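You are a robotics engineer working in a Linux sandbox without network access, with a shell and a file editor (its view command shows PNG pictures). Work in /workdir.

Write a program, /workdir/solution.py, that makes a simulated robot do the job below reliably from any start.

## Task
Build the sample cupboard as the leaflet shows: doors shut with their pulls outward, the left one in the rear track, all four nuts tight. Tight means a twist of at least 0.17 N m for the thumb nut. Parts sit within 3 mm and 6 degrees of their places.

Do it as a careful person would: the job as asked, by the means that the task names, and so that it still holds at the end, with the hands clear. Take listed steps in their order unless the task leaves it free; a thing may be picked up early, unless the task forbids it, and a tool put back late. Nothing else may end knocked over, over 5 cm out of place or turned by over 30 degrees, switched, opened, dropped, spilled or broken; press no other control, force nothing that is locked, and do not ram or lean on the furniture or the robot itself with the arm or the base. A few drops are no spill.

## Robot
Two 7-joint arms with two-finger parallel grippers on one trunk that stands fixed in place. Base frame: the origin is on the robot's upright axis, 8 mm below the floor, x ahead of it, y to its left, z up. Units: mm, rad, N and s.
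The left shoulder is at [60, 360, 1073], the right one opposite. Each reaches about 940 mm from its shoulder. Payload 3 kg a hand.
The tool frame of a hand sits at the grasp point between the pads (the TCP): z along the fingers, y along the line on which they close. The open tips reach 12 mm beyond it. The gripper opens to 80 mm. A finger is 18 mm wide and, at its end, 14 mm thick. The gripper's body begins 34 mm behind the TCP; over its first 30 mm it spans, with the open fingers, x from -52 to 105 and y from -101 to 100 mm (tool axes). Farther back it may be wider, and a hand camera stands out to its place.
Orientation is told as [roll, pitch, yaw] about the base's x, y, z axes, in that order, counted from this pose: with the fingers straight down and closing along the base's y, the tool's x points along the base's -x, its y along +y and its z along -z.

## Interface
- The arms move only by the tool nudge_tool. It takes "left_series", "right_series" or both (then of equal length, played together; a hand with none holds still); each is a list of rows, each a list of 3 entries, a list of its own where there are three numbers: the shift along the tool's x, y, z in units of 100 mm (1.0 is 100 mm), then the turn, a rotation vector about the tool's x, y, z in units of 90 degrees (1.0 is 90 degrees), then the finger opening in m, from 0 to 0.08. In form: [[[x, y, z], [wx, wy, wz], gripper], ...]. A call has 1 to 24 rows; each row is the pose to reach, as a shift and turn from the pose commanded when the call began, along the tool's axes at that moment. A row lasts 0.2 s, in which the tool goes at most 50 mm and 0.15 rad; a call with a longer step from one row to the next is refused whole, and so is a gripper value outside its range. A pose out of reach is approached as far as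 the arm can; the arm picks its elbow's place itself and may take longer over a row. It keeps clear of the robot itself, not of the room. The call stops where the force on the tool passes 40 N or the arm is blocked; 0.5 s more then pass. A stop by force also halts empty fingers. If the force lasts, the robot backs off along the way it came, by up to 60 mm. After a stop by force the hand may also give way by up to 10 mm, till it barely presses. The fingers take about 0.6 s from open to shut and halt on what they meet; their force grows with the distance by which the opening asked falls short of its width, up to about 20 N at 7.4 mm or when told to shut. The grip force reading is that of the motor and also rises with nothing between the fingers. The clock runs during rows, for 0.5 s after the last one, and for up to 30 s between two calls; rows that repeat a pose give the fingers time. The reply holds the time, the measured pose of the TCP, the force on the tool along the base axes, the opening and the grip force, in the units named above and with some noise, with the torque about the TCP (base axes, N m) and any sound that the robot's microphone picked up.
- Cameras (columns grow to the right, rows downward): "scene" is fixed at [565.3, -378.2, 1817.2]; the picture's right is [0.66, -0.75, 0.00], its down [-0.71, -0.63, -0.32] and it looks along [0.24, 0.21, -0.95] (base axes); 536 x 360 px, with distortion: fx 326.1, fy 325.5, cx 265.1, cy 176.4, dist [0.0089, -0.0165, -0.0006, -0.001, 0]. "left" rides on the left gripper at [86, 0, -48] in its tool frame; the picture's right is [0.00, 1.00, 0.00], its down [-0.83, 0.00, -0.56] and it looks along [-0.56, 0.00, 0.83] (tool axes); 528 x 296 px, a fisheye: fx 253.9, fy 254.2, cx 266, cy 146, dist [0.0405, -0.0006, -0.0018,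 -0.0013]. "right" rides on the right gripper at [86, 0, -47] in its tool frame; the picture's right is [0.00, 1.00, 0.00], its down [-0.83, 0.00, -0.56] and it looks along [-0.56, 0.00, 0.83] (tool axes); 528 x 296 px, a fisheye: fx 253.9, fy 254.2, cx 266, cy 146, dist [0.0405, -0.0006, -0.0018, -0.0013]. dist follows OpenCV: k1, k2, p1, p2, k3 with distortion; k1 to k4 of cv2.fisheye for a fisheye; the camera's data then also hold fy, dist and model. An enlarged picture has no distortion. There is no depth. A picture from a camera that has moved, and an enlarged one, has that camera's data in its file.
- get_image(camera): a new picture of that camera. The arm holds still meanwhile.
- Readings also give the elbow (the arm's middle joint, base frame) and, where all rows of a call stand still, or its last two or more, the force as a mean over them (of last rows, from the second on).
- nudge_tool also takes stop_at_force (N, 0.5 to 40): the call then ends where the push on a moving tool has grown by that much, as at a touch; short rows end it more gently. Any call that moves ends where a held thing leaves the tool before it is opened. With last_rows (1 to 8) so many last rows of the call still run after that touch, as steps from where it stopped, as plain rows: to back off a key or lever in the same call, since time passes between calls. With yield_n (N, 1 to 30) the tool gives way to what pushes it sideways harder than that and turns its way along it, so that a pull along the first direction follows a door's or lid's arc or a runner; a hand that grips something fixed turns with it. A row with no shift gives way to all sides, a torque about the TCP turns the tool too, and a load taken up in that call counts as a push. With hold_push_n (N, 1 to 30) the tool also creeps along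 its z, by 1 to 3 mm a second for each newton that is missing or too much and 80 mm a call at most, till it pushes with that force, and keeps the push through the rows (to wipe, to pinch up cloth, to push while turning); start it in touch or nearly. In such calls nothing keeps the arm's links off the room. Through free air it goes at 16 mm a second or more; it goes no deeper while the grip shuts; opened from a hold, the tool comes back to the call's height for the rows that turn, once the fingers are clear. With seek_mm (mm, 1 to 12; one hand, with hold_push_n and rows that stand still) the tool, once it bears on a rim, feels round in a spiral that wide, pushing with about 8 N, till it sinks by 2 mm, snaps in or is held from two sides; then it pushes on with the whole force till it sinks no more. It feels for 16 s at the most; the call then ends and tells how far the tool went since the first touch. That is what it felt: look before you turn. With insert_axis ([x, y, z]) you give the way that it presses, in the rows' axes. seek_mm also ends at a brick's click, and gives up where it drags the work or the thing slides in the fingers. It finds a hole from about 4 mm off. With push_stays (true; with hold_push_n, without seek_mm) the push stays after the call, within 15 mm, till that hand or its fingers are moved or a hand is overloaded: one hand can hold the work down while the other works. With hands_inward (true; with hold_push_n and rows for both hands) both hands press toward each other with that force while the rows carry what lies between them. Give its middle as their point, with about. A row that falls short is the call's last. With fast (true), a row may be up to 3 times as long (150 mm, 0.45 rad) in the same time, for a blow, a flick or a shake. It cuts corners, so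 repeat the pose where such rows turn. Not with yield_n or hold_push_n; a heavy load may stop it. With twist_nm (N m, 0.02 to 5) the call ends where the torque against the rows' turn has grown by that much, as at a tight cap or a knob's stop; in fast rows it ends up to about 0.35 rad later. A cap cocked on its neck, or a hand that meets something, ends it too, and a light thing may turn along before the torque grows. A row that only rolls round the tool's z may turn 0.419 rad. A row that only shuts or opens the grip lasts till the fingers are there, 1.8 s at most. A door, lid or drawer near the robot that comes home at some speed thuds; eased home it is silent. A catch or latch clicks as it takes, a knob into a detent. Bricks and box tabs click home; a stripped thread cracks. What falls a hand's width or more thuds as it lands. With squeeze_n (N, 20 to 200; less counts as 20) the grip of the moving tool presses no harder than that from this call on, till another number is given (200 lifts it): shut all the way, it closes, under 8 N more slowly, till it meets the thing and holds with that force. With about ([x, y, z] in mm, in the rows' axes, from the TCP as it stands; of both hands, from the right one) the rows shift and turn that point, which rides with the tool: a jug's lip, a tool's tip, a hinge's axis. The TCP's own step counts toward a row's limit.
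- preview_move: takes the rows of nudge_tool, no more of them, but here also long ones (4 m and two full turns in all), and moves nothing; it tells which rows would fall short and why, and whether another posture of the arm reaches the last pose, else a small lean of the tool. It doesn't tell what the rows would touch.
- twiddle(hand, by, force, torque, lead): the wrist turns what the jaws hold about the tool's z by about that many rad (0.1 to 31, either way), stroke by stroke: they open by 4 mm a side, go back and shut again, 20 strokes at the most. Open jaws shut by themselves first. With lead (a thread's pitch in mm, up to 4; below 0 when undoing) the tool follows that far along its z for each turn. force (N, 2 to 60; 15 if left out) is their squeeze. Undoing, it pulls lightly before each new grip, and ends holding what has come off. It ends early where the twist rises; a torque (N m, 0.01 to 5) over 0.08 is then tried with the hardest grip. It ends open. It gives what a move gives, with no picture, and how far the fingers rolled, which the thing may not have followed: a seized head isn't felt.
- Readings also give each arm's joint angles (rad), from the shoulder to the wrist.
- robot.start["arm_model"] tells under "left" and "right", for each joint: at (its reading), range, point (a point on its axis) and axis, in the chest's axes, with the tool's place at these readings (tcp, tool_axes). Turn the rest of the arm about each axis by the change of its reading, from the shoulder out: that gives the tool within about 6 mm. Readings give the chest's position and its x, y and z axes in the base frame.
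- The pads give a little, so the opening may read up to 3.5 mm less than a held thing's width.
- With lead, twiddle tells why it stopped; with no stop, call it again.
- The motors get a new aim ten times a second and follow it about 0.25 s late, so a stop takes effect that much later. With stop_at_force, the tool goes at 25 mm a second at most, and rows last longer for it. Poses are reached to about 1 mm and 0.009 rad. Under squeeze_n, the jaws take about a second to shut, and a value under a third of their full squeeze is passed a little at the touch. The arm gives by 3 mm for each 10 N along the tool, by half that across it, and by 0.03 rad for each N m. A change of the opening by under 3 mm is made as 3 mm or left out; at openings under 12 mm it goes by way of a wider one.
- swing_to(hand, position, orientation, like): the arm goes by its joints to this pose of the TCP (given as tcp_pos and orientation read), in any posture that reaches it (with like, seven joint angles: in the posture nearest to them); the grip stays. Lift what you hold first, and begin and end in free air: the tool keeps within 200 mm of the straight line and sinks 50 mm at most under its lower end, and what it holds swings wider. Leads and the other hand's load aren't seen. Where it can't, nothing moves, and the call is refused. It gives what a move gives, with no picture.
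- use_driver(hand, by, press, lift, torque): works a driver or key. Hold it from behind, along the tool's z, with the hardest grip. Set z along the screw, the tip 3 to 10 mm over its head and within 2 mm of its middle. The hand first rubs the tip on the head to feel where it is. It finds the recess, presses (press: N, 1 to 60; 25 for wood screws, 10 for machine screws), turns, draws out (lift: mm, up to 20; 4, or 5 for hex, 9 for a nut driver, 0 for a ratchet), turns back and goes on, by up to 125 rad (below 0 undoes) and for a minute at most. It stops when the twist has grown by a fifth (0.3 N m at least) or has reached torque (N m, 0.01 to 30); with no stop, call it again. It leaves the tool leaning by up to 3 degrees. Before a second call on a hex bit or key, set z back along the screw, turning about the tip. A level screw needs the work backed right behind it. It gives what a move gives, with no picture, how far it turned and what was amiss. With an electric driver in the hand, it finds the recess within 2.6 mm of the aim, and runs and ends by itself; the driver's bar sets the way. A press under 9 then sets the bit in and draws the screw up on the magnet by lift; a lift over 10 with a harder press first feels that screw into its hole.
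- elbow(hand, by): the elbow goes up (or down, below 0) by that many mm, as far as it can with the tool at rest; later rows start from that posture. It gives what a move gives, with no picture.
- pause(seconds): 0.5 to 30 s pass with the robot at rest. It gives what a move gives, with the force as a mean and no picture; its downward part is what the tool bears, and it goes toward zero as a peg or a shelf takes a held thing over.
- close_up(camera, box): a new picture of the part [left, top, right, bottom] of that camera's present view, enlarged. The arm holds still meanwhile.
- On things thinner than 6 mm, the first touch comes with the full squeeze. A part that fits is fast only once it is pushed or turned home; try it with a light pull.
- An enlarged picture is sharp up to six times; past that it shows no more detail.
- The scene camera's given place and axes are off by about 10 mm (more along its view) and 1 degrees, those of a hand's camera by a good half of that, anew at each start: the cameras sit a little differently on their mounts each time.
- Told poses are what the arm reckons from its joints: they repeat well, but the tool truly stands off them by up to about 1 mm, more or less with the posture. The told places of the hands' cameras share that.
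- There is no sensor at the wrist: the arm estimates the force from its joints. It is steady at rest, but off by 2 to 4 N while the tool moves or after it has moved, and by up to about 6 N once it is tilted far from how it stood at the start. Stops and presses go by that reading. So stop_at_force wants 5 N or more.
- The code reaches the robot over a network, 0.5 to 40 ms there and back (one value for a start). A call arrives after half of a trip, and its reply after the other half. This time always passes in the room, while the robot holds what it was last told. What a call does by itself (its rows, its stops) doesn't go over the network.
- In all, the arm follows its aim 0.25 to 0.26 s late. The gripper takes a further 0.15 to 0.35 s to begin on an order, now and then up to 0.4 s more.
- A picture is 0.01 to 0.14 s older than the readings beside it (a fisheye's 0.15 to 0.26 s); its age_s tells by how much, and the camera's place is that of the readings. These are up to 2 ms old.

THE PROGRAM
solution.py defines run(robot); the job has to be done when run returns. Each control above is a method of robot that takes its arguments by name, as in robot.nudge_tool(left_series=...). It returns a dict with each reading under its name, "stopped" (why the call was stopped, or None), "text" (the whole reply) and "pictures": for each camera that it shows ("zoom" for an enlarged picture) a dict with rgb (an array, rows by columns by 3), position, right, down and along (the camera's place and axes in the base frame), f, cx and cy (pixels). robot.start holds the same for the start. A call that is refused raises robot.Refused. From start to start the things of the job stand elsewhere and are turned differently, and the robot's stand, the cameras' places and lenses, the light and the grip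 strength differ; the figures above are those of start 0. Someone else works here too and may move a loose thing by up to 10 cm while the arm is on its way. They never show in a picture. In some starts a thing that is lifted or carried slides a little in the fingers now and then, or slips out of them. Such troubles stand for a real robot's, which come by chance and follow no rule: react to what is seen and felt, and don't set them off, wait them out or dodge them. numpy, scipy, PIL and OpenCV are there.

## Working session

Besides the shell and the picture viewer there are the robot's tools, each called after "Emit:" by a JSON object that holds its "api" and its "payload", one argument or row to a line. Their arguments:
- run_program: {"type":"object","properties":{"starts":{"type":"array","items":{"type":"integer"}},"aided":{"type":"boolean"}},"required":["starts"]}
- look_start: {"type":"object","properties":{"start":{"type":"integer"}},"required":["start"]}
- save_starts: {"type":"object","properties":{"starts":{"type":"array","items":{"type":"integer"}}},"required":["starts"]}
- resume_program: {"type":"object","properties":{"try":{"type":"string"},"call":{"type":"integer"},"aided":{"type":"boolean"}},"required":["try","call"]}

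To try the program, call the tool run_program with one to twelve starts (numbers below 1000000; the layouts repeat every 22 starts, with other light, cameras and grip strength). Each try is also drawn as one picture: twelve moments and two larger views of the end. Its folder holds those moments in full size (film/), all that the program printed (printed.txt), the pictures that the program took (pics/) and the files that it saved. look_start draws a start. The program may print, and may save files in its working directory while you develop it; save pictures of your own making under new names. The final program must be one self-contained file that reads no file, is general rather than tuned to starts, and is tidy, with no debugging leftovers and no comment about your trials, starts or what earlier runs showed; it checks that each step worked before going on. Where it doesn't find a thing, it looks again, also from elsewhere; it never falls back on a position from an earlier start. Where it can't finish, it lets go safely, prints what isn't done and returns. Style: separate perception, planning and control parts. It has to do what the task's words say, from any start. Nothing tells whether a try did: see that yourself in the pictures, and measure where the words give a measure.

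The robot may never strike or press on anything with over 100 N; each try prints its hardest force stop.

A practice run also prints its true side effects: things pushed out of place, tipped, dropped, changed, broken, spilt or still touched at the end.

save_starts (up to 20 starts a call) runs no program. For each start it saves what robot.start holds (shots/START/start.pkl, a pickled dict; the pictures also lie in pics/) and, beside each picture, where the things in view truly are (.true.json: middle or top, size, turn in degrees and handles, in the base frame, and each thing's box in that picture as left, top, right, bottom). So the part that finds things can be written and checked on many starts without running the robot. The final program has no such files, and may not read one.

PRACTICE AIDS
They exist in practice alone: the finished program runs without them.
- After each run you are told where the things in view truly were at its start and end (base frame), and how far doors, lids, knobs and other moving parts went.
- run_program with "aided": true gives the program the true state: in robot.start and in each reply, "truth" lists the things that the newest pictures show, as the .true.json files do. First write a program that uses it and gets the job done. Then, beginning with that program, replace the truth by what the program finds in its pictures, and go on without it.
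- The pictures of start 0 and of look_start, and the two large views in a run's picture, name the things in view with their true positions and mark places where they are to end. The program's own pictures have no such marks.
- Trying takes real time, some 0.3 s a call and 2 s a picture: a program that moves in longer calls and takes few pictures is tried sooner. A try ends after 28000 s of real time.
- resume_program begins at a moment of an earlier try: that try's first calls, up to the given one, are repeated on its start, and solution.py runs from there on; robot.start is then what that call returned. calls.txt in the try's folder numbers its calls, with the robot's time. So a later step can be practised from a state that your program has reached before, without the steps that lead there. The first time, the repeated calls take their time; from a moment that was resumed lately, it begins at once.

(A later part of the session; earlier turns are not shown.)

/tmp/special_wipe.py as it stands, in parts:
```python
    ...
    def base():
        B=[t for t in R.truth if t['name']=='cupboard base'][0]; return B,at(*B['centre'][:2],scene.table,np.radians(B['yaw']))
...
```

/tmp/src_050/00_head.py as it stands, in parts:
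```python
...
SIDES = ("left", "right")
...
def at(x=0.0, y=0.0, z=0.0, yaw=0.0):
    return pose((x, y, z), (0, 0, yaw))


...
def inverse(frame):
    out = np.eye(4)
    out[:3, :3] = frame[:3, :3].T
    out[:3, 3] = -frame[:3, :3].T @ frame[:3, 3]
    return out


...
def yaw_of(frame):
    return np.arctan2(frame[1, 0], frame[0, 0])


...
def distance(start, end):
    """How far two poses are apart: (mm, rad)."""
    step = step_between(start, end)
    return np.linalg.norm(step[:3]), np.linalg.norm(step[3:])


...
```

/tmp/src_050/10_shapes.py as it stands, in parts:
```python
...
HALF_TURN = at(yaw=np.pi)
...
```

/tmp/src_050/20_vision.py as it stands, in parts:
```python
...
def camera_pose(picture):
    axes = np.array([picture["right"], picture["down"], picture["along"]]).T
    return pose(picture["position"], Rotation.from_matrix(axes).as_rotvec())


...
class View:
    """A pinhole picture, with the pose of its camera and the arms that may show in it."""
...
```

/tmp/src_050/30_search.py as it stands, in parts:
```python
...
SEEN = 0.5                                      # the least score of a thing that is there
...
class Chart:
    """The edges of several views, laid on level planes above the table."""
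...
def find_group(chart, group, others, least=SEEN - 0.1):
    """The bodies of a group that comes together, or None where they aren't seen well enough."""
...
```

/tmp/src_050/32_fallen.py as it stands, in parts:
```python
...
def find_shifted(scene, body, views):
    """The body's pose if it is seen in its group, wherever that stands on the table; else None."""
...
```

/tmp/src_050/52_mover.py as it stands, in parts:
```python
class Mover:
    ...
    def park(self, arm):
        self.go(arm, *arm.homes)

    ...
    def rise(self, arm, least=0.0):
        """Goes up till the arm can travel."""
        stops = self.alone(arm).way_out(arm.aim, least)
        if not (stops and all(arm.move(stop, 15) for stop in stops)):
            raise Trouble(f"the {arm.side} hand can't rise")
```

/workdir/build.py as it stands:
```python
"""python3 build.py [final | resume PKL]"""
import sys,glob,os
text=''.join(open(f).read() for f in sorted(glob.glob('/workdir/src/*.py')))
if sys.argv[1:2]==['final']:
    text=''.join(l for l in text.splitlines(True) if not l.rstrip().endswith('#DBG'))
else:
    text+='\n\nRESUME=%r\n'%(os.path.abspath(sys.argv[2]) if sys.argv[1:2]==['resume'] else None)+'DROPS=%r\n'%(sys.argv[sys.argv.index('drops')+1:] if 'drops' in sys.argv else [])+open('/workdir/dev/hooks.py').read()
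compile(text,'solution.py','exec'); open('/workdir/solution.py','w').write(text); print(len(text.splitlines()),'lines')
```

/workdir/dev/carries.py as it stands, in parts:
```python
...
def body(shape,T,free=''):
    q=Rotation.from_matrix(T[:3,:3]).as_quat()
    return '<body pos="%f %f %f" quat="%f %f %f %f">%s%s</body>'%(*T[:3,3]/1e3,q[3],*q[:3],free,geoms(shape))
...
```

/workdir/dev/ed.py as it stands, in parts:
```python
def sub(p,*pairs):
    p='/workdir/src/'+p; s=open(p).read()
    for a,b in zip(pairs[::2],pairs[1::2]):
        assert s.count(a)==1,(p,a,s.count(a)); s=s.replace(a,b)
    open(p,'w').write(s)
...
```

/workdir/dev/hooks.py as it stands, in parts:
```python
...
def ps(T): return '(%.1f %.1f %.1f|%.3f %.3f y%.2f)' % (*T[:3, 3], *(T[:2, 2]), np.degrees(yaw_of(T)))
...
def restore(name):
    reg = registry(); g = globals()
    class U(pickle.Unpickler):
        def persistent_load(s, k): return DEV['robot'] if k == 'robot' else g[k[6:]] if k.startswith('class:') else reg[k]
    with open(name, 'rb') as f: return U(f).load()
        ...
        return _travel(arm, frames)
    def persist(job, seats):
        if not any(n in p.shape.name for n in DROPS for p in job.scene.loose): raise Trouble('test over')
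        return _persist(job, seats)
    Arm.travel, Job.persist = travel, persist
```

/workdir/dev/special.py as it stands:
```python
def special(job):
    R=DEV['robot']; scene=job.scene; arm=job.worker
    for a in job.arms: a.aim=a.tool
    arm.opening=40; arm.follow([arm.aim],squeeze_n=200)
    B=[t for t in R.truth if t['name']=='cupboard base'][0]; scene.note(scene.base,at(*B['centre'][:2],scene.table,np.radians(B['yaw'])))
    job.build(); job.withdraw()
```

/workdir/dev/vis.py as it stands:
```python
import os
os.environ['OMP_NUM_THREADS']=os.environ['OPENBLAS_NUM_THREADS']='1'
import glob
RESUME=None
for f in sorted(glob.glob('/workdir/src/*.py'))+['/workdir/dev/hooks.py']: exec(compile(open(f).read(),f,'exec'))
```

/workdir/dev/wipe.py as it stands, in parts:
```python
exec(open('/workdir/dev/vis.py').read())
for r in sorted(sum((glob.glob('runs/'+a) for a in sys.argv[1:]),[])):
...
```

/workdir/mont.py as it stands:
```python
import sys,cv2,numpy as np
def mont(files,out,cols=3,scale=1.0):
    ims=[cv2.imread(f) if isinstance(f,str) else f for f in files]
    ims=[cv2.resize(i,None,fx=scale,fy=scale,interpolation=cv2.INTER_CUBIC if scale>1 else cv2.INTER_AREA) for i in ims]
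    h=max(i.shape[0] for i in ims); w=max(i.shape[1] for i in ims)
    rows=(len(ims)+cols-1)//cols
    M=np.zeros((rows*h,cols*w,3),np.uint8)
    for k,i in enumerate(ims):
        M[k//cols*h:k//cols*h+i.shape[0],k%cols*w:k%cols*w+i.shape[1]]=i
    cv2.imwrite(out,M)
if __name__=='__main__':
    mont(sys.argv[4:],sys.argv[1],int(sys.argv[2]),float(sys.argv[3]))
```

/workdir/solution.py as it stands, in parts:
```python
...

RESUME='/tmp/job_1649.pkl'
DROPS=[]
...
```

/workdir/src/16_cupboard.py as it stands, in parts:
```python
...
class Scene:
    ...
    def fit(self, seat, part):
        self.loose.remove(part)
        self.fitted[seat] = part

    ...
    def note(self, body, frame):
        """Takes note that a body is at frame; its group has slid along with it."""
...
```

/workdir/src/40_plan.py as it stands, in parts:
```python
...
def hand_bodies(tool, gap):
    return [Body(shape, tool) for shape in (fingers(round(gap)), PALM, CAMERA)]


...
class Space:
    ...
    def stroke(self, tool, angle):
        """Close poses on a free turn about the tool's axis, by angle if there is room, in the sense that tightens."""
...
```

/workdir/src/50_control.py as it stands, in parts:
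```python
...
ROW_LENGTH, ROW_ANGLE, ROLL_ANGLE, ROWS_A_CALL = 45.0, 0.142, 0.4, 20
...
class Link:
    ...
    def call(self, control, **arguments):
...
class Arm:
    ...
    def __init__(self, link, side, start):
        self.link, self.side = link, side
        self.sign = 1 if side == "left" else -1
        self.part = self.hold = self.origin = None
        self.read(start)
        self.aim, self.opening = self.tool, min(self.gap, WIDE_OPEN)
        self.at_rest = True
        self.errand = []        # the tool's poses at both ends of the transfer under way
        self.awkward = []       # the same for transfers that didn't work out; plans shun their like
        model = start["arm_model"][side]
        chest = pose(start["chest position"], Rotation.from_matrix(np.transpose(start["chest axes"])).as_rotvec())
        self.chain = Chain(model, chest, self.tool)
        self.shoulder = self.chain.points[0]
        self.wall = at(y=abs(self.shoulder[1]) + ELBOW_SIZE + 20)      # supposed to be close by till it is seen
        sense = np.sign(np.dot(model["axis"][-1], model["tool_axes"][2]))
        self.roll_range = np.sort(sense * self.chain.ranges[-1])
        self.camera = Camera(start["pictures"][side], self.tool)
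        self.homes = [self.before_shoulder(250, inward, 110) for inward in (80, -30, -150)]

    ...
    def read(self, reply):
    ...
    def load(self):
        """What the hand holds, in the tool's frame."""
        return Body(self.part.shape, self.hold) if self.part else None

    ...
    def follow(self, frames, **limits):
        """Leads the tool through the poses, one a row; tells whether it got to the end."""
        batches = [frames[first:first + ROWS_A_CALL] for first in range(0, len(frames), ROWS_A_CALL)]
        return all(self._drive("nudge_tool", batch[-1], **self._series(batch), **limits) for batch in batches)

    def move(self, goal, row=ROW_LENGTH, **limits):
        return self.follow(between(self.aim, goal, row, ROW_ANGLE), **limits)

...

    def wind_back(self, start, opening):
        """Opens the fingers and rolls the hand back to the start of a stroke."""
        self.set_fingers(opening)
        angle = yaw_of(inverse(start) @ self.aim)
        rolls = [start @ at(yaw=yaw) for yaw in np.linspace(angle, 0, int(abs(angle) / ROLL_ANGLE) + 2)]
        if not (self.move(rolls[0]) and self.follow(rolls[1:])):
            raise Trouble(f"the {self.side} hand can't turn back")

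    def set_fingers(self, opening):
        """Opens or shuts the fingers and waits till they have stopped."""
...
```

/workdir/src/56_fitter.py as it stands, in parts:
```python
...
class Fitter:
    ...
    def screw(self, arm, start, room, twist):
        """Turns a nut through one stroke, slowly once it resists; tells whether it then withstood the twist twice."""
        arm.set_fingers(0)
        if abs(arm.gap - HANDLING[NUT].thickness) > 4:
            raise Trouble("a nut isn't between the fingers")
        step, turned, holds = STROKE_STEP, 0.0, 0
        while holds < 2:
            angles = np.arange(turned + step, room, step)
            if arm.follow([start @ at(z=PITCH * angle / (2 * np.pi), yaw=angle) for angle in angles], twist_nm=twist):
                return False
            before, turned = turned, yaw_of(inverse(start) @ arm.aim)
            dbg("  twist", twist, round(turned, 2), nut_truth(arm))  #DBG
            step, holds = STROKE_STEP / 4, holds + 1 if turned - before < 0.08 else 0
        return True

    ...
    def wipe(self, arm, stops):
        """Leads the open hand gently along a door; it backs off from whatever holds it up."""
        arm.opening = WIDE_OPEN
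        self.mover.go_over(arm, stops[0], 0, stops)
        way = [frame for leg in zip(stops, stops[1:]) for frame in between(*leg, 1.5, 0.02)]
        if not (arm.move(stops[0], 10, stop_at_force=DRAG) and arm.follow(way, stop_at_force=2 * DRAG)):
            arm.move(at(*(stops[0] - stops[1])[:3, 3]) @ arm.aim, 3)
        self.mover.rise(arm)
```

Emit:
{"api": "resume_program", "payload": {
  "try": "046_start213",
  "call": 1649,
  "aided": true
}}

```text
start 213: the program ran to its end; ended at 2753 s after 231 calls; force stops 0; side effects: none; picture: runs/051_start213/film.png
truly, at the start (base frame, mm): cupboard base middle [635.0, -122.0, 819.0], turned -96.0 degrees; corner post middle [468.0, -351.0, 811.0], turned -102.0 degrees; corner post middle [527.0, -364.0, 811.0], turned -102.0 degrees; corner post middle [586.0, -376.0, 811.0], turned -102.0 degrees; corner post middle [645.0, -388.0, 811.0], turned -102.0 degrees; back panel middle [747.0, 180.0, 808.0], turned -118.0 degrees; side panel middle [595.0, 171.0, 808.0], turned -118.0 degrees; sliding door middle [667.0, 293.0, 806.0], turned -118.0 degrees; side panel middle [650.0, 142.0, 808.0], turned -118.0 degrees; sliding door middle [722.0, 264.0, 806.0], turned -118.0 degrees; divider panel middle [569.0, 241.0, 777.0], turned -118.0 degrees; lipped shelf middle [762.0, -146.0, 746.0], turned -96.0 degrees; cupboard top middle [596.0, -509.0, 767.0], turned 174.0 degrees; thumb nut middle [531.0, -13.0, 742.0], turned -62.0 degrees; thumb nut middle [470.0, -117.0, 742.0], turned 158.0 degrees; thumb nut middle [441.0, -184.0, 742.0], turned -65.0 degrees
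truly, at the end (base frame, mm): cupboard base middle [533.0, -84.0, 819.0], turned -99.0 degrees; corner post middle [565.0, -226.0, 815.0], turned -10.0 degrees; corner post middle [500.0, 58.0, 815.0], turned -9.0 degrees; corner post middle [457.0, -208.0, 815.0], turned -6.0 degrees; side panel middle [513.0, -211.0, 815.0], turned 170.0 degrees; sliding door middle [463.0, -132.0, 815.0], turned 81.0 degrees; sliding door middle [493.0, -19.0, 815.0], turned -99.0 degrees; cupboard top middle [533.0, -83.0, 899.0], turned -99.0 degrees; thumb nut middle [565.0, -226.0, 898.0], turned -18.0 degrees; thumb nut middle [500.0, 58.0, 898.0], turned 139.0 degrees; thumb nut middle [608.0, 40.0, 898.0], turned -49.0 degrees; thumb nut middle [457.0, -209.0, 898.0], turned -176.0 degrees
```

```bash
cd /workdir && cut -c1-130 runs/051_start213/dbg.txt
```

```text
[1654 2473s c1]   station left 30 0.7 8
[1658 2477s c1]   station left 315 0.7 7
[1660 2478s c1]   tracked 0.81 [-0.14  0.26  1.72 -1.66  0.71 -6.94]
[1660 2478s c1]   inspected 0.86 [  2.9   -0.62  -0.74   5.16   8.8  -25.28]
[1660 2478s c2]   tracked 0.78 [ 0.03  0.32  0.13 -0.66 -0.69  4.89]
[1660 2478s c2]   inspected 0.88 [ 3.09  0.17  0.67 -6.45 -0.56 -1.73]
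[1660 2478s c2]   gaps [np.float64(2.6), np.float64(3.1)]
[1669 2496s c3]   tracked 0.0 [0. 0. 0. 0. 0. 0.]
[1669 2496s c3]   inspected 0.0 [0. 0. 0. 0. 0. 0.]
[1669 2496s c3]   tracked 0.0 [0. 0. 0. 0. 0. 0.]
[1669 2496s c3]   inspected 0.0 [0. 0. 0. 0. 0. 0.]
[1669 2496s c3] TROUBLE the base isn't where it was doors_ajar
[1683 2514s c4]   station right 105 2.7 23
[1685 2515s c5]   candidate base (535.6 -86.4 735.4|0.000 -0.000 y80.89) 0.2
[1685 2515s c5]   candidate base (549.0 -87.0 735.5|0.000 0.000 y74.04) 0.18
[1685 2515s c5]   candidate base (624.0 -93.0 735.5|0.000 0.000 y-91.91) 0.06
[1687 2521s c5]   station right 195 2.7 22
[1689 2522s c6]   candidate base (533.6 -81.7 735.5|-0.000 -0.000 y-99.14) 0.2
[1689 2522s c6]   candidate base (468.0 6.0 735.5|0.000 0.000 y171.06) 0.13
[1689 2522s c7]   candidate base (549.0 -81.0 735.5|0.000 0.000 y-91.91) 0.17
[1701 2545s c8]   station left 150 2.7 23
[1703 2546s c9]   candidate base (533.5 -83.6 735.5|0.000 0.000 y-99.30) 0.19
[1703 2546s c9]   candidate base (519.0 -87.0 735.5|0.000 0.000 y-86.81) 0.13
[1703 2546s c9]   candidate base (549.0 -87.0 735.5|0.000 0.000 y-104.68) 0.17
[1705 2550s c9]   station left 240 2.8 22
[1707 2552s c10]   candidate base (531.5 -81.6 735.5|-0.000 0.000 y79.46) 0.21
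[1707 2552s c10]   candidate base (533.7 -56.4 735.5|0.000 -0.000 y-98.93) 0.15
[1707 2552s c11]   candidate base (627.0 -18.0 735.5|0.000 0.000 y-10.21) 0.06
[1715 2564s c11]   station right 15 2.6 16
[1717 2565s c12]   candidate base (533.7 -84.4 735.5|0.000 -0.000 y80.77) 0.2
[1717 2565s c12]   candidate base (502.1 -91.4 735.4|-0.000 0.000 y-110.25) 0.16
[1717 2565s c13]   candidate base (467.6 -145.6 735.1|-0.000 -0.000 y92.35) 0.1
[1724 2578s c13]   station left 45 2.0 13
[1726 2579s c15]   candidate base (532.4 -84.1 735.6|0.001 -0.000 y-99.28) 0.21
[1726 2579s c15]   candidate base (510.0 -87.0 735.5|0.000 0.000 y89.36) 0.11
[1726 2579s c15]   candidate base (564.0 -171.0 735.5|0.000 0.000 y173.62) 0.11
[1734 2596s c16]   station right 180 2.3 23
[1736 2597s c17]   candidate base (699.0 -101.0 735.5|-0.000 0.000 y-97.47) 0.09
[1736 2597s c17]   candidate base (711.0 -186.0 735.5|0.000 0.000 y63.83) 0.04
[1736 2597s c18]   candidate base (648.0 -150.0 735.5|0.000 0.000 y71.49) 0.11
[1747 2614s c18]   station right 285 1.9 22
[1749 2615s c19]   candidate base (672.0 -96.0 735.5|0.000 0.000 y81.70) 0.1
[1749 2615s c19]   candidate base (533.9 -84.8 735.5|0.000 0.000 y-99.09) 0.11
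[1749 2615s c20]   candidate base (606.8 -111.9 735.8|-0.001 -0.002 y-103.27) 0.11
[1757 2631s c20]   station left 225 0.6 17
[1759 2632s c21]   candidate base (683.1 -133.5 735.5|-0.000 -0.000 y78.31) 0.08
[1759 2632s c22]   candidate base (652.1 -121.8 735.9|-0.000 0.001 y72.05) 0.08
[1759 2632s c22]   candidate base (620.2 -46.3 735.5|-0.000 -0.000 y-6.24) 0.08
[1761 2638s c22]   station left 330 1.0 16
[1763 2639s c23]   candidate base (532.3 -83.6 735.5|0.000 -0.000 y80.46) 0.16
[1763 2639s c23]   candidate base (513.0 -78.0 735.5|0.000 0.000 y79.15) 0.15
[1763 2639s c24]   candidate base (435.0 -72.0 735.5|0.000 0.000 y86.81) 0.12
[1766 2645s c24]   swivel left 7 13
[1793 2657s c26]   candidate base (532.8 -86.8 735.5|-0.001 -0.000 y-99.28) 0.27
[1793 2657s c27]   candidate base (519.0 -81.0 735.5|0.000 0.000 y74.04) 0.18
[1793 2657s c28]   candidate base (773.8 -88.8 735.2|-0.000 0.001 y80.58) 0.12
[1817 2671s c30]   candidate base (533.5 -83.5 735.4|0.000 -0.001 y-99.37) 0.23
[1817 2671s c30]   candidate base (519.0 -81.0 735.5|0.000 0.000 y84.26) 0.15
[1817 2671s c31]   candidate base (534.0 -57.0 735.5|0.000 0.000 y81.70) 0.12
[1841 2685s c33]   candidate base (532.4 -86.2 735.5|-0.000 -0.000 y80.70) 0.23
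[1841 2685s c34]   candidate base (510.0 -99.0 735.5|0.000 0.000 y-86.81) 0.16
[1841 2685s c35]   candidate base (618.0 -93.0 735.5|0.000 0.000 y-91.91) 0.12
[1841 2685s c35] TROUBLE the base is nowhere to be seen search
[1849 2699s c36]   station left 15 0.6 6
[1853 2704s c36]   station left 315 0.7 5
[1855 2706s c36]   tracked 0.81 [ 0.35  0.25  0.1  -0.88  0.78 -0.12]
[1855 2706s c37]   inspected 0.8 [  3.03   0.65  -1.19  21.55   5.69 -26.01]
[1855 2706s c37]   tracked 0.81 [ 0.02 -0.02  1.05 -1.22  0.07  1.09]
[1855 2706s c37]   inspected 0.86 [-0.35 -0.01 -0.45 -7.3  -0.19  8.48]
[1855 2706s c37]   gaps [np.float64(3.0), np.float64(-0.3)]
[1868 2738s c38]   station left 15 0.6 6
[1872 2744s c38]   station left 315 0.7 5
[1874 2745s c38]   tracked 0.8 [-0.29 -0.26 -0.33 -0.75  0.55 -3.35]
[1874 2745s c39]   inspected 0.8 [-0.55  0.44  0.27 12.7   4.87  6.2 ]
[1874 2745s c39]   tracked 0.82 [ 0.02 -0.05  1.16 -1.21  0.27  0.78]
[1874 2745s c39]   inspected 0.86 [  0.06   0.59   2.49 -17.86  -7.01 -14.71]
[1874 2745s c39]   gaps [np.float64(-0.6), np.float64(0.1)]
[1880 2753s c39] end
```

```bash
cd /workdir && grep -n "def find_shifted" -A26 src/*.py | cut -d- -f3-; sed -n 1,120p src/30_search.py
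```

```text
src/32_fallen.py:125:def find_shifted(scene, body, views):
    """The body's pose if it is seen in its group, wherever that stands on the table; else None."""
    group = scene.group_of(body)
    foot, others = inverse(at(*group[0].pose[:2, 3], scene.table, yaw_of(group[0].pose))), without(scene.things, *group)
    pattern = [Body(member.shape, foot @ member.pose) for member in group]
    found = find_group(Chart(views, scene.table), pattern, others, SEEN)
    if found:
        twin = found[group.index(body)]
        if locate(twin, views, (1.5, 1.5, 0.5, 0.02, 0.006, 0.02), [*others, *found]).score > SEEN + 0.15:
            return twin.pose
    return None


def track_neighbours(scene, part, views):
    """Measures the things that a fallen part may have pushed."""
    for thing in without(scene.things, part):
        group = scene.group_of(thing)
        if thing is group[0] and thing.shape is not NUT and part not in group and clearance([part], group) < 25:
            fit = relocate(thing, views, (3, 3, 0.3, 0.001, 0.001, 0.025), scene.things)
            dbg("  neighbour", thing.shape.name, round(fit.score, 2), step_between(thing.pose, fit.pose) * K6)  #DBG
            if fit.score > SEEN + 0.1:
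                scene.note(thing, fit.pose)


def find_again(scene, body, views, earlier):
    """Looks in the views, helped by earlier ones, for a body that has moved or fallen; tells whether it was found."""
    frame = find_shifted(scene, body, views) if len(scene.group_of(body)) > 1 or body is scene.base else None
# ======================================================================
# Perception: finding things on the table
# ======================================================================

CELL = 3.0
CHART_CORNER = np.array([240.0, -900.0])
CHART_SIZE = np.array([330, 600])
ON_TABLE = (4, 4, 0.2, 0.001, 0.001, 0.03)      # sigma of a thing that a chart has shown
SEEN = 0.5                                      # the least score of a thing that is there
NUT_SEEN = 0.6                                  # the same for a nut, whose outline is short
WARMTH = np.array([1.0, 0.0, -0.7])             # weighs red, green and blue
DULL = 0.55                                     # a nut has less than this share of its ground's warmth


class Chart:
    """The edges of several views, laid on level planes above the table."""

    def __init__(self, views, table):
        self.views, self.table = views, table
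        self.layer = cache(self._layer)

    def edges(self, height):
        """The edge points and their normals, were they all at this height."""
        points, normals = [], []
        for view in self.views:
            pixels, angles = view.edges
            here = view.on_plane(pixels, self.table + height)
            ahead = view.on_plane(pixels + np.c_[-np.sin(angles), np.cos(angles)], self.table + height)
            inside = ((here > CHART_CORNER) & (here < CHART_CORNER + CELL * (CHART_SIZE - 1))).all(1)
            points.append(here[inside])
            normals.append(unit((ahead - here)[inside, ::-1] * (1, -1)))
        return np.concatenate(points), np.concatenate(normals)

    def _layer(self, height):
        """For each direction and cell, how much nearer an edge is than usual thereabouts."""
        points, normals = self.edges(height)
        cells = np.round((points - CHART_CORNER) / CELL).astype(int)
        distances = np.float32(distance_maps(cells, np.arctan2(normals[:, 1], normals[:, 0]), CHART_SIZE))
        return np.int16([near - 0.7 * cv2.blur(near, (15, 15)) for near in 100 / (1 + (distances / 1.3) ** 2)])

    def _peaks(self, rates, yaws, count):
        """The places of the best cells, some way apart."""
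        places = []
        for _ in range(count):
            y, x = np.unravel_index(rates.argmax(), rates.shape)
            places.append(at(*(CHART_CORNER + CELL * np.array([x, y])), self.table, yaws[y, x]))
            cv2.circle(rates, (int(x), int(y)), 5, 0, -1)
        return places

    def search(self, group, count):
        """The likeliest places of a group of bodies, where its level edges show both lengthwise and across."""
        points, normals = level_edges(group)
        kinds = np.abs(normals).argmax(1)
        pad = int(np.linalg.norm(points[:, :2], axis=1).max() / CELL) + 2
        layers = {z: np.pad(self.layer(z), ((0, 0), (pad, pad), (pad, pad))) for z in set(points[:, 2])}
        width, length = CHART_SIZE
        best, yaws = np.zeros((length, width), np.int16), np.zeros((length, width))
        for yaw in even_turns(int(2 * np.pi * pad / 2.5) + 1):
            shifts = np.round(apply(at(yaw=yaw), points)[:, :2] / CELL).astype(int) + pad
            totals = np.zeros((2, length, width), np.int16)
            for kind, (x, y), k, z in zip(kinds, shifts, direction_of(apply(at(yaw=yaw), normals)), points[:, 2]):
                totals[kind] += layers[z][k, y:y + length, x:x + width]
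            total = totals[0] + totals[1] + np.minimum(*totals)
            yaws[total > best] = yaw
            best = np.maximum(best, total)
        return self._peaks(best, yaws, count)

    def dull_spots(self, count):
        """The likeliest places of a nut: spots of its size that lack the warm colour round them."""
        x, y = CHART_CORNER[:, None, None] + CELL * np.array(np.meshgrid(*map(np.arange, CHART_SIZE)))
        best = np.zeros(x.shape)
        for view in self.views:
            pixels, depth = view.project(np.dstack([x, y, np.full(x.shape, self.table + 10)]))
            warmth = np.uint8((view.sample(pixels) @ WARMTH).clip(0, 255))
            dull = np.float32(warmth < DULL * cv2.medianBlur(warmth, 21))
            spots = cv2.GaussianBlur(dull, (0, 0), 2.5) - cv2.GaussianBlur(dull, (0, 0), 6)
            best = np.maximum(best, spots * view.holds(pixels, depth))
        return self._peaks(best, 0 * best, count)

    def lines(self, angle, inside):
        """Offsets along a direction, and how long a stretch of edge crosses it at each."""
        points, normals = inside
        ahead, aside = np.array([np.cos(angle), np.sin(angle)]), np.array([-np.sin(angle), np.cos(angle)])
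        points = points[np.abs(normals @ aside) < 0.15]
        offsets = np.arange(-1300.0, 1300.0, CELL)
        filled = np.histogram2d(points @ ahead, points @ aside, (offsets, offsets[::3]))[0] > 0
        return offsets[1:-1], 3 * CELL * (filled[1:] | filled[:-1]).sum(1)

    def table_corner(self, corners):
        """The table's front left corner, x pointing to its back; corners are those of things on it."""
        points, normals = self.edges(0)

        def fronts(angle):
            offsets, lengths = self.lines(angle, (points, normals))
            room = apply(at(yaw=-angle), corners)[:, 0].min() - offsets
            return offsets, lengths * ((room > 0) & (room < 200))

        angle = max(np.arange(-0.5, 0.5, 0.004), key=lambda angle: fronts(angle)[1].max())
        offsets, lengths = fronts(angle)
        nearest, leftmost = apply(at(yaw=-angle), corners)[:, 0].min(), apply(at(yaw=-angle), corners)[:, 1].max()
        front = max(offsets[lengths > max(400, 0.7 * lengths.max())], default=nearest)
        behind = points @ (np.cos(angle), np.sin(angle)) > front
        offsets, lengths = self.lines(angle + np.pi / 2, (points[behind], normals[behind]))
        lengths = lengths * ((offsets > leftmost + 50) & (offsets < leftmost + 300))
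        left = min(offsets[lengths > max(180, 0.7 * lengths.max())], default=leftmost + 100)
        return at(yaw=angle) @ at(front, left, self.table)


def level_edges(group):
    """Points on the group's level edges that show from above, as many lengthwise as across, with their normals."""
    points = np.concatenate([apply(body.pose, body.shape.edges[0]) for body in group])
    tangents = np.concatenate([body.shape.edges[1] @ body.pose[:3, :3].T for body in group])
    keep = (np.abs(tangents[:, 2]) < 0.05) & (points[:, 2] > 0.5)
    for body in group:
        into = inverse(body.pose)
        keep &= ~body.shape.hides(apply(into, points + UP), apply(into, 1e6 * UP), 0.1)
    points, tangents = points[keep], tangents[keep]
    points[:, 2] = 2 * np.round(points[:, 2] / 2)
    kinds, lots = np.abs(tangents).argmax(1), np.random.default_rng(0)
    chosen = np.concatenate([lots.permutation(np.flatnonzero(kinds == kind))[:70] for kind in (0, 1)])
```

```bash
cd /workdir && grep -n "def find_group" -B22 -A26 src/30_search.py | cut -d- -f2-
```

```text
    """Above zero where the body's front is as supposed, below zero where it is turned round."""
    evidence = 0.0
    for sign, frame in ((1, body.pose), (-1, body.pose @ HALF_TURN)):
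        for view in views:
            outline = Outline(Body(TELLTALES[body.shape], frame), view, without(others, body))
            if len(outline):
                outline.find_edges(4)
                into = inverse(frame)
                open_ = ~body.shape.hides(apply(into, outline.points), apply(into, view.pose[:3, 3]), -0.1)
                found = outline.matches(np.zeros(len(outline)), 0.9)[1]
                evidence += sign * ((found - 0.35) * outline.count ** -0.5)[open_].sum()
    return evidence


def find_base(views, table):
    """The base, in views of a camera that isn't calibrated yet, over a table of about that height."""
    places = [place for level in (table - 20, table, table + 20)
              for place in Chart(views, level).search([Body(BASE, at())], 2)]
    fit = confirm(BASE, places + [place @ HALF_TURN for place in places], views, (6, 6, 8, 0.012, 0.012, 0.03))[0]
    return Body(BASE, upright(fit.pose)) if fit.score > SEEN else None


 0.1):
    """The bodies of a group that comes together, or None where they aren't seen well enough."""
    best, found = least, None
    candidates = ([Body(body.shape, place @ body.pose) for body in group] for place in chart.search(group, 30))
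    possible = (bodies for bodies in candidates if clearance(bodies, others) > -8)
    for bodies in itertools.islice(possible, 3 + 5 // len(group)):
        fits = [confirm(body.shape, [body.pose], chart.views, ON_TABLE, without([*bodies, *others], body))[0]
                for body in bodies]
        shift = at(*np.median([(fit.pose - body.pose)[:3, 3] for fit, body in zip(fits, bodies)], axis=0))
        for fit, body in zip(fits, bodies):
            body.pose = fit.pose if distance(fit.pose, shift @ body.pose)[0] < 8 else shift @ body.pose
        scores = [fit.score for fit in fits]
        dbg("  candidate", bodies[0].shape.name, ps(bodies[0].pose), round((np.mean(scores) + min(scores)) / 2, 2))  #DBG
        if (np.mean(scores) + min(scores)) / 2 > best:
            best, found = (np.mean(scores) + min(scores)) / 2, bodies
    return found


def find_leaflet(views, shelf, corner, others):
    """The leaflet, which leans behind the shelf."""
    behind = placed(corner @ at(yaw=-np.pi / 2), shelf.pose[:3, 3]) @ at(y=100)
    fits = [locate(Body(LEAFLET, foot @ LEANING_LEAFLET.pose), views, (45, 30, 1, 0.003, 0.001, 0.07), others, foot)
            for foot in (behind @ at(x=x) for x in (-120, 0, 120))]
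    fit = max(fits, key=lambda fit: fit.score)
    return Body(LEAFLET, fit.pose) if fit.score > SEEN else None
```

```bash
cd /workdir && cat > /tmp/e3.py <<'EOF'
exec(open('/workdir/dev/ed.py').read())
sub('30_search.py','''- 0.1):
    """The bodies of a group that comes together, or None where they aren't seen well enough."""''','''- 0.1, hidden=0):
    """The bodies of a group, so many of which may be hidden; None where they aren't seen well enough."""''',
"scores = [fit.score for fit in fits]","scores = sorted(fit.score for fit in fits)[hidden:]")
sub('32_fallen.py','''    found = find_group(Chart(views, scene.table), pattern, others, SEEN)
''','''    hidden, turns = (2 * len(group) // 3, (at(), HALF_TURN)) if body is scene.base else (0, [at()])
    found = find_group(Chart(views, scene.table), pattern, others, SEEN, hidden)
''',"            return twin.pose\n","            return min((twin.pose @ turn for turn in turns), key=lambda frame: distance(body.pose, frame)[1])\n")
sub('56_fitter.py','''@ arm.aim, 3)
        self.mover.rise(arm)
''','''@ arm.aim, 3)
        self.mover.rise(arm)
        self.mover.park(arm)
''')
EOF
python3 /tmp/e3.py && cat > /tmp/t.py <<'EOF'
exec(open('/workdir/dev/vis.py').read())
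L=load('runs/051_start213')
for n in (1685,1689,1703,1707,1717,1726,1736):
    job=restore('/tmp/job_1649.pkl')['job']; sc=job.scene
    name,kw,r=L[n-1649]; p=r['pictures']['zoom']; p['rgb']=cv2.imread('runs/051_start213/v/%04d_zoom.png'%n)[:,:,::-1]
    arm=job.arms[SIDES.index(kw['camera'])]; sc.note(sc.base,at(60,50)@sc.base.pose)
    f=find_shifted(sc,sc.base,[View(p,arm.camera.offset,hand_bodies(camera_pose(p)@inverse(arm.camera.mount),80)[:2])]); print(n,f is not None and ps(f))
for f in sorted(glob.glob('runs/039_start213/sight_*')):
    D=restore(f); sc=D['scene']; t=sc.base.pose; sc.note(sc.base,at(60,50)@t)
    g=find_shifted(sc,sc.base,D['views'][:1]); print(len(sc.fitted),g is not None and np.round(distance(t,g),2),end='; ')
EOF
python3 /tmp/t.py
```

```text
1685 (535.7 -86.8 735.3|0.000 -0.000 y-98.59)
1689 (529.5 -83.9 735.4|-0.000 0.000 y-100.80)
1703 (533.4 -83.6 735.4|0.000 -0.000 y-99.31)
1707 (531.4 -81.6 735.4|-0.000 0.000 y-100.54)
1717 (533.6 -85.2 735.4|0.000 -0.000 y-99.24)
1726 (532.4 -84.1 735.5|0.001 -0.001 y-99.29)
1736 False
0 [1.09 0.  ]; 1 [0.84 0.01]; 2 [2.06 0.  ]; 3 [0.88 0.  ]; 4 [1.06 0.  ]; 5 [0.55 0.  ]; 6 [1.16 0.01]; 7 [1.56 0.01]; 8 [1.24 0.  ]; 9 [1.57 0.  ]; 10 [1.17 0.  ]; 11 [2.11 0.  ]; 12 [0.32 0.  ]; 13 [0.95 0.01]; 14 [1.18 0.  ]; 15 [2.54 0.  ]; 
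```

```bash
cd /workdir && rm -f dev/special.py && python3 build.py && cat dev/all.sh && grep -n "measure_fitted\|twist\|persist\|inspect" dev/rehearse.py | cut -c1-200; sed -i 's/    def persist(job, seats):/    def persist(job, *a):/; s/return _persist(job, seats)/return _persist(job, *a)/' dev/hooks.py; (time bash dev/all.sh) > /tmp/all.txt 2>&1; cut -c1-170 /tmp/all.txt
```

```text
3222 lines
cd /workdir; timeout 1500 python3 dev/rehearse.py $(seq 110 120) > /tmp/r1 2>&1 & timeout 1500 python3 dev/rehearse.py $(seq 121 131) > /tmp/r2 2>&1; wait
cat /tmp/r1 /tmp/r2 | sed -E 's/[a-z]+:[lr]0\.[0-7] //g; s/thum:/n/g; s/corn:/p/g; s/\.[0-9]( |\()/ /g'; python3 mont.py /tmp/a.png 4 0.85 /tmp/map1*.png
7:    if 'twist_nm' in k:
21:measure_fitted=lambda scene,part,views:part.pose; Scout.measure=meas; measure_held=lambda *a:1; facing_evidence=lambda *a:30
110 [8s] TROUBLE list index out of range @put_aside>shift>take>grasp>go_over>follow shallow | 8 s cpu, 5 s robot sw 0 wall 148 stray 26
111 nr0 [9s] TROUBLE list index out of range @put_aside>shift>take>grasp>go_over>follow shallow | 9 s cpu, 6 s robot sw 0 wall 183 stray 54
112 [12s] TROUBLE list index out of range @put_aside>shift>take>grasp>go_over>follow shallow th2 | 12 s cpu, 5 s robot sw 0 wall 146 stray 28
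113 nl1 [8s] TROUBLE list index out of range @put_aside>shift>take>grasp>go_over>follow shallow th4 | 8 s cpu, 5 s robot sw 0 wall 265 stray 28
114 [16s] TROUBLE list index out of range @put_aside>shift>take>grasp>go_over>follow shallow th2 | 16 s cpu, 5 s robot sw 0 wall 305 stray 28
115 nr1 [7s] TROUBLE list index out of range @put_aside>shift>take>grasp>go_over>follow shallow th2 | 7 s cpu, 9 s robot sw 0 wall 197 stray 52
116 nl1 [8s] TROUBLE list index out of range @put_aside>shift>take>grasp>go_over>follow shallow th2 | 8 s cpu, 4 s robot sw 0 wall 261 stray 28
117 nl1 [7s] TROUBLE list index out of range @put_aside>shift>take>grasp>go_over>follow shallow th4 | 7 s cpu, 8 s robot sw 0 wall 87 stray 111
118 [8s] TROUBLE list index out of range @put_aside>shift>take>grasp>go_over>follow shallow | 8 s cpu, 5 s robot sw 0 wall 217 stray 28
119 [7s] TROUBLE list index out of range @put_aside>shift>take>grasp>go_over>follow shallow | 7 s cpu, 5 s robot sw 0 wall 198 stray 32
120 nl1 [24s] TROUBLE list index out of range @put_aside>shift>take>grasp>go_over>follow shallow th2 | 24 s cpu, 4 s robot sw 0 wall 169 stray 28
121 [9s] TROUBLE list index out of range @put_aside>shift>take>grasp>go_over>follow shallow | 9 s cpu, 7 s robot sw 0 wall 254 stray 41
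122 nr0 [12s] TROUBLE list index out of range @put_aside>shift>take>grasp>go_over>follow shallow th2 | 12 s cpu, 5 s robot sw 0 wall 287 stray 23
123 nl1 [8s] TROUBLE list index out of range @put_aside>shift>take>grasp>go_over>follow shallow th2 | 8 s cpu, 7 s robot sw 1 wall 108 stray 75
124 nl1 [8s] TROUBLE list index out of range @put_aside>shift>take>grasp>go_over>follow shallow th2 | 8 s cpu, 7 s robot sw 0 wall 156 stray 28
125 [9s] TROUBLE list index out of range @put_aside>shift>take>grasp>go_over>follow shallow | 9 s cpu, 5 s robot sw 0 wall 287 stray 38
126 [10s] TROUBLE list index out of range @put_aside>shift>take>grasp>go_over>follow shallow th4 | 10 s cpu, 6 s robot sw 0 wall 182 stray 24
127 [9s] TROUBLE list index out of range @put_aside>shift>take>grasp>go_over>follow shallow th2 | 9 s cpu, 5 s robot sw 0 wall 161 stray 28
128 nr0 [11s] TROUBLE list index out of range @put_aside>shift>take>grasp>go_over>follow shallow | 11 s cpu, 7 s robot sw 0 wall 197 stray 25
129 nl1 [10s] TROUBLE list index out of range @put_aside>shift>take>grasp>go_over>follow shallow th2 | 10 s cpu, 5 s robot sw 0 wall 236 stray 28
130 [8s] TROUBLE list index out of range @put_aside>shift>take>grasp>go_over>follow shallow th2 | 8 s cpu, 6 s robot sw 0 wall 281 stray 40
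131 nr1 [14s] TROUBLE list index out of range @put_aside>shift>take>grasp>go_over>follow shallow | 14 s cpu, 7 s robot sw 2 wall 368 stray 92

real	1m56.536s
user	3m43.421s
sys	0m0.202s
```

```bash
cd /workdir && cat dev/rehearse.py
```

```text
"""kinematic rehearsal of the plan with a fake robot"""
exec(open('/workdir/dev/vis.py').read())
ROWS=[0]
ST=dict(sw=0,wall=999,stray=0,tw=0)
def follow(s,frames,**k):
    ROWS[0]+=len(frames)+2.5
    if 'twist_nm' in k:
        ST['tw']+=1
        if ST['tw']%3!=1: return False
        if len(frames)<19: OUT.append('stroke%d'%len(frames))
    for a,b in zip([s.aim]+list(frames),frames):
        d=distance(a,b); assert d[0]<50 and d[1]<(0.15 if d[0]>1e-3 else 0.41),d
        if Posture(s,b).stretch>FULL_STRETCH+3 or abs(Posture(s,a).roll-Posture(s,b).roll)>1: print('   !! posture',s.side,ps(b),Posture(s,b).stretch,Posture(s,a).roll,Posture(s,b).roll)
        for f in between(a,b,23,0.075): s.joints,e=s.chain.reach(s.joints,f)
        ST['wall']=min(ST['wall'],int(s.wall_gap(e))); ST['stray']=max(ST['stray'],int(np.linalg.norm(e-Posture(s,b).elbow)))
        if s.wall_gap(e)<125: dbg('wall',int(s.wall_gap(e)),int(s.wall_gap(Posture(s,b).elbow)),ps(b),[f.name for f in traceback.extract_stack()[-6:-1]])
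        if not s.chain.allows(s.joints) and 'LIMIT' not in OUT[-1:]: OUT.append('LIMIT'); dbg('limit',s.side,s.joints)
    s.aim=frames[-1]; s.stands_at(s.aim); s.gap=s.opening if s.opening else TH[0]; return True
TH=[8]; Arm.follow=follow; Arm.rest=lambda s:None; Arm.exact_tool=lambda s:s.tool; Arm.look=lambda s,*a,**k:[]
def meas(s,part,views): TH[0]=HANDLING[part.shape].thickness
measure_fitted=lambda scene,part,views:part.pose; Scout.measure=meas; measure_held=lambda *a:1; facing_evidence=lambda *a:30
def call(s,c,**k):
    if c=='swing_to' and abs(k['like'][1])>0.07: s.arms[SIDES.index(k['hand'])].joints=np.array(k['like']); ST['sw']+=1
    if c=='twiddle' and k['by']<7: OUT.append('by%.1f'%k['by'])
    return dict(stopped='torque' if c=='twiddle' else None)
Link.call=call
OUT=[]; DEPTH=[]
def dbg(*a):
    if DEV.get('loud'): print('%.0f'%(time.time()-t),*a)
    if a[0] in('SHORT','TROUBLE'): OUT.append(' '.join(map(str,a[:2])))
    if a[0]=='take': OUT.append('%s:%s%.1f'%(a[1].split()[0][:4],a[2][0],a[3])); DEPTH.append(a[1][:2]+str(a[5]))
    if a[0]=="  facing" and len(a)>2: OUT.append(str(np.int32(a[2])).replace(" ",","))
def chart_image(scene,ghost=()):
    im=np.full((260,480,3),255,np.uint8); k=0.3; P=lambda p:(int(240-p[1]*k),int(260-(p[0]-280)*k))
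    for bodies,col in ((ghost,(200,200,200)),(scene.things+scene.room[:1],(0,0,0))):
        for b in bodies: cv2.polylines(im,[cv2.convexHull(np.array([P(p) for p in b.corners]))],True,col,1)
    for sy in (360,-360): cv2.circle(im,P((60,sy)),int(780*k),(200,200,255),1)
    return im
def jitter(scene,link,seed):
    R=np.random.default_rng(seed); U=R.uniform; nuts=scene.spare(NUT)
    groups=[scene.group_of(b) for b in scene.fixtures if b.shape in (RACK,STAND)]+[[scene.base],scene.spare(SHELF),scene.spare(TOP)+[b for b in scene.fixtures if b.shape is BEARER]]
    for g in groups:
        rest=without(scene.things,*g,*nuts); gap=min(15,clearance(g,rest))
        for _ in range(20):
            M=at(*U(-15,15,2))@spun(g[0].pose,U(-.08,.08))@inverse(g[0].pose); h=[Body(b.shape,M@b.pose) for b in g]
            if clearance(h,rest)>=gap and scene.edge_gap(h[0])>5:
                for a,b in zip(g,h): a.pose=b.pose
                break
    for n in nuts:
        for _ in range(50):
            h=Body(NUT,at(*U(-60,60,2))@n.pose)
            if clearance([h],without(scene.things,n))>14 and scene.edge_gap(h)>10: n.pose=h.pose; break
    M=at(U(-30,10),U(-30,30))@spun(scene.base.pose,U(-.05,.05))@inverse(scene.base.pose)
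    if link.arms[0].wall_gap(apply(inverse(M),link.arms[0].shoulder))<150: M=at()
    for b in scene.things: b.pose=M@b.pose
    scene.furnish(M@scene.corner)
    for a in link.arms: a.wall=scene.corner
if __name__=='__main__':
  DEV['loud']='-v' in sys.argv
  for S in [a for a in sys.argv[1:] if a!='-v']:
    if S.isdigit(): scene,link=restore(f'/tmp/S{S}.pkl'); job=Job(link,scene)
    elif S[3]=='r': scene,link=restore(f'/tmp/S{S[:3]}.pkl'); job=Job(link,scene); mend(job); jitter(scene,link,int(S[4:]+S[:3]))
    else: job=restore(S)['job']; scene=job.scene
    for a in job.arms: a.homes=[a.before_shoulder(250,i,110) for i in (80,-30,-150)]
    mend(job); t=time.time(); OUT.clear(); DEPTH.clear(); ST.update(sw=0,wall=999,stray=0); ROWS[0]=0; ghost=[Body(b.shape,b.pose) for b in scene.things]
    try:
        try:
            if not scene.fitted and S.isdigit(): job.make_room()
        finally: cv2.imwrite('/tmp/map%s.png'%(S if S.isdigit() else ''),chart_image(scene,ghost)); OUT.append('[%.0fs]'%(time.time()-t))
        job.build(); job.withdraw()
    except Exception as e: save(f'/tmp/F{os.path.basename(S)}.pkl',dict(job=job)); OUT.append('TROUBLE '+str(e)+' @'+'>'.join(f.name for f in traceback.extract_tb(e.__traceback__)[2:]))
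    print(S,*OUT,'shallow',*[d for d in DEPTH if d[2:]!='0'],'| %.0f s cpu, %.0f s robot'%(time.time()-t,ROWS[0]*.2),'sw %(sw)d wall %(wall)d stray %(stray)d'%ST,flush=True)
```

```bash
cd /workdir && sed -i 's/^    ROWS\[0\]+=len(frames)+2.5/    if not len(frames): return True\n    ROWS[0]+=len(frames)+2.5/; s/if len(frames)<19: OUT/if len(frames)<33: OUT/' dev/rehearse.py && (time bash dev/all.sh) > /tmp/all.txt 2>&1; cut -c1-170 /tmp/all.txt
```

```text
Still running in the background as job /tmp/bash_jobs.1000/4978e4d73739 (pid 18944).
```

```bash
cd /workdir; cat /tmp/r1 /tmp/r2 | sed -E 's/[a-z]+:[lr]0\.[0-7] //g; s/thum:/n/g; s/corn:/p/g; s/\.[0-9]( |\()/ /g' | cut -c1-220
```

```text
   !! posture right (673 -195 919.1|0.000 0.000 y40.23) 549.9793401786418 3.105589871360623 -2.7967991090240663
110 shel:r3 [74s] back:l2 side:l1 shel:r2 door:l1 [198,366,251] LIMIT SHORT right SHORT right SHORT right TROUBLE the right arm has no free way LIMIT nl0 SHORT right SHORT right SHORT right SHORT right SHORT right SHORT 
   !! posture right (555 93 908.4|0.000 0.000 y69.11) 584.8592624126545 3.0813030370463164 -2.8210859433383737
111 nr0 nr0 nr2 [55s] side:l1 divi:l0 shel:r1 [152,387,252] LIMIT SHORT right SHORT right SHORT right TROUBLE the right arm has no free way LIMIT nr0 SHORT right SHORT right SHORT right TROUBLE the right arm has no free 
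   !! posture right (542 -133 917.4|0.000 0.000 y54.24) 448.113841914182 3.038125893682526 -2.864263086702163
112 [59s] pr0 back:l1 side:l1 divi:l1 shel:l2 [124,397,252] LIMIT SHORT right SHORT right SHORT right SHORT right SHORT right SHORT right SHORT right SHORT right SHORT right TROUBLE the right arm has no free way LIMIT nl
   !! posture left (507 319 902.4|0.000 0.000 y-69.13) 362.53113287984564 3.0915371957227613 -2.8108517846619288
113 nl1 nl1 [69s] pl1 side:l0 divi:l0 [-103,,315,,233] top:r0 LIMIT SHORT left SHORT left SHORT left SHORT left TROUBLE the left arm has no free way LIMIT SHORT left SHORT left SHORT left SHORT left TROUBLE the left arm 
   !! posture right (419 -170 916.4|0.000 0.000 y51.16) 322.3002874302248 3.1393620588208755 -2.7630269215638146
114 nl1 [71s] side:l1 [158,384,252] LIMIT SHORT right SHORT right SHORT right SHORT right TROUBLE the right arm has no free way LIMIT SHORT right SHORT right SHORT right SHORT right SHORT right SHORT right SHORT right SH
   !! posture left (394 -290 902.8|0.000 0.000 y-122.85) 644.5679384484843 3.024291435574108 -2.8780975448105814
115 nr1 nr1 nr1 [45s] door:l1 [133,394,267] top:r0 nl2 LIMIT SHORT left SHORT left TROUBLE the left arm has no free way LIMIT SHORT left SHORT left TROUBLE the left arm has no free way LIMIT nr1 SHORT left SHORT left TRO
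   !! posture left (407 254 919.4|0.000 0.000 y-80.84) 280.79909075669747 3.0913378790300277 -2.8110511013546615
116 nl1 nr0 nr0 nr1 [55s] side:l0 divi:l0 [103,403,252] LIMIT SHORT left SHORT left SHORT left SHORT left TROUBLE the left arm has no free way LIMIT nl1 SHORT left SHORT left SHORT left SHORT left TROUBLE the left arm ha
   !! posture left (652 99 917.4|0.000 0.000 y-86.28) 561.6172219876948 3.067603805288872 -2.8347851750958175
121 nr0 nl0 nl0 [56s] pl1 side:l0 divi:l0 [-142,,370,,260] top:r2 LIMIT SHORT left SHORT left SHORT left SHORT left TROUBLE the left arm has no free way LIMIT SHORT left SHORT left SHORT left SHORT left TROUBLE the left 
   !! posture right (705 71 901.8|0.000 0.000 y59.90) 689.6144504600526 3.0896092474653063 -2.812779732919383
122 nr0 nr0 [66s] back:l1 side:l1 shel:r2 [,70,317,228] LIMIT SHORT right SHORT right SHORT right TROUBLE the right arm has no free way LIMIT nr0 SHORT right SHORT right SHORT right TROUBLE the right arm has no free way 
   !! posture right (461 -225 905.4|0.000 0.000 y47.16) 337.97124864063017 3.046735496268832 -2.855653484115857
123 nl1 nr0 [57s] side:r1 divi:r1 [103,403,252] LIMIT SHORT right SHORT right TROUBLE the right arm has no free way LIMIT nl1 SHORT right SHORT right SHORT right SHORT right SHORT right SHORT right TROUBLE the right arm 
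   !! posture left (354 157 902.4|0.000 0.000 y-95.80) 271.86173664916254 3.0438026931871214 -2.8585862871975687
124 nl1 nr1 nr0 nl1 [78s] side:l1 divi:l2 [,91,402,254] LIMIT SHORT left SHORT left SHORT left SHORT left TROUBLE the left arm has no free way LIMIT SHORT left SHORT left SHORT left SHORT left SHORT left SHORT left SHORT
   !! posture right (490 67 904.4|0.000 0.000 y74.21) 520.0313195328729 3.0323798856896946 -2.8700090946949945
125 [57s] side:r1 [165,381,252] LIMIT SHORT right SHORT right SHORT right TROUBLE the right arm has no free way LIMIT SHORT right SHORT right SHORT right TROUBLE the right arm has no free way LIMIT nr1 SHORT right SHORT 
   !! posture right (489 -267 904.3|0.000 0.000 y40.65) 353.2337826986623 3.048669067262577 -2.853719913122112
126 nr1 [63s] back:l4 side:r1 side:l1 door:l1 [141,383,258] top:r1 LIMIT SHORT right SHORT right TROUBLE the right arm has no free way LIMIT nr1 SHORT right SHORT right TROUBLE the right arm has no free way LIMIT nr1 SHO
   !! posture left (406 171 906.4|0.000 0.000 y-93.81) 309.7274491985185 3.1139685474591587 -2.7884204329255313
127 nl1 [55s] side:l0 side:l0 divi:l1 [145,390,252] LIMIT SHORT left SHORT left SHORT left SHORT left TROUBLE the left arm has no free way LIMIT SHORT left SHORT left SHORT left SHORT left SHORT left SHORT left SHORT lef
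```

```bash
cd /workdir && kill -- -$(cat /tmp/bash_jobs.1000/4978e4d73739/pid); pkill -f dev/rehearse.py; cat > /tmp/e4.py <<'EOF'
exec(open('/workdir/dev/ed.py').read())
sub('50_control.py','''    def wind_back(self, start, opening):
        """Opens the fingers and rolls the hand back to the start of a stroke."""
        self.set_fingers(opening)
        angle = yaw_of(inverse(start) @ self.aim)
''','''    def rolled_from(self, start):
        """How far the hand has rolled on from the start of a stroke."""
        return (yaw_of(inverse(start) @ self.aim) + ROLL_ANGLE) % (2 * np.pi) - ROLL_ANGLE

    def wind_back(self, start, opening):
        """Opens the fingers and rolls the hand back to the start of a stroke, by under half a turn a call."""
        self.set_fingers(opening)
        angle = self.rolled_from(start)
''',"self.move(rolls[0]) and self.follow(rolls[1:]))","self.move(rolls[0]) and self.follow(rolls[1:8]) and self.follow(rolls[8:]))")
sub('56_fitter.py',"yaw_of(inverse(start) @ arm.aim)","arm.rolled_from(start)")
EOF
python3 /tmp/e4.py && python3 build.py && (timeout 550 python3 dev/rehearse.py 110 113 116 > /tmp/r1 2>&1 & timeout 550 python3 dev/rehearse.py 115 124 126 > /tmp/r2 2>&1; wait); cat /tmp/r1 /tmp/r2 | sed -E 's/[a-z]+:[lr]0\.[0-7] //g; s/thum:/n/g; s/corn:/p/g; s/\.[0-9]( |\()/ /g' | cut -c1-260
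```

```text
3226 lines
110 shel:r3 [76s] back:l2 side:l1 shel:r2 door:l1 [198,366,251] shallow sh4 ba8 sh4 | 135 s cpu, 1026 s robot sw 58 wall 130 stray 115
113 nl1 nl1 [71s] pl1 side:l0 divi:l0 [-103,,315,,233] top:r0 nl0 shallow th4 th2 th4 si8 th4 | 188 s cpu, 989 s robot sw 43 wall 248 stray 115
116 nl1 nr0 nr0 nr1 [55s] side:l0 divi:l0 [103,403,252] nl1 shallow th2 th2 si8 | 116 s cpu, 1020 s robot sw 66 wall 174 stray 116
115 nr1 nr1 nr1 [44s] door:l1 [133,394,267] top:r0 nl2 shallow th2 th2 th2 th2 si8 | 105 s cpu, 1026 s robot sw 55 wall 129 stray 79
124 nl1 nr1 nr0 nl1 [81s] side:l1 divi:l2 [,91,402,254] shallow th2 th2 th2 th2 si8 th2 | 145 s cpu, 1050 s robot sw 49 wall 129 stray 110
126 nr1 [57s] back:l4 side:r1 side:l1 door:l1 [141,383,258] top:r1 shallow th4 th2 th2 ba18 si8 | 119 s cpu, 1034 s robot sw 54 wall 133 stray 109
```

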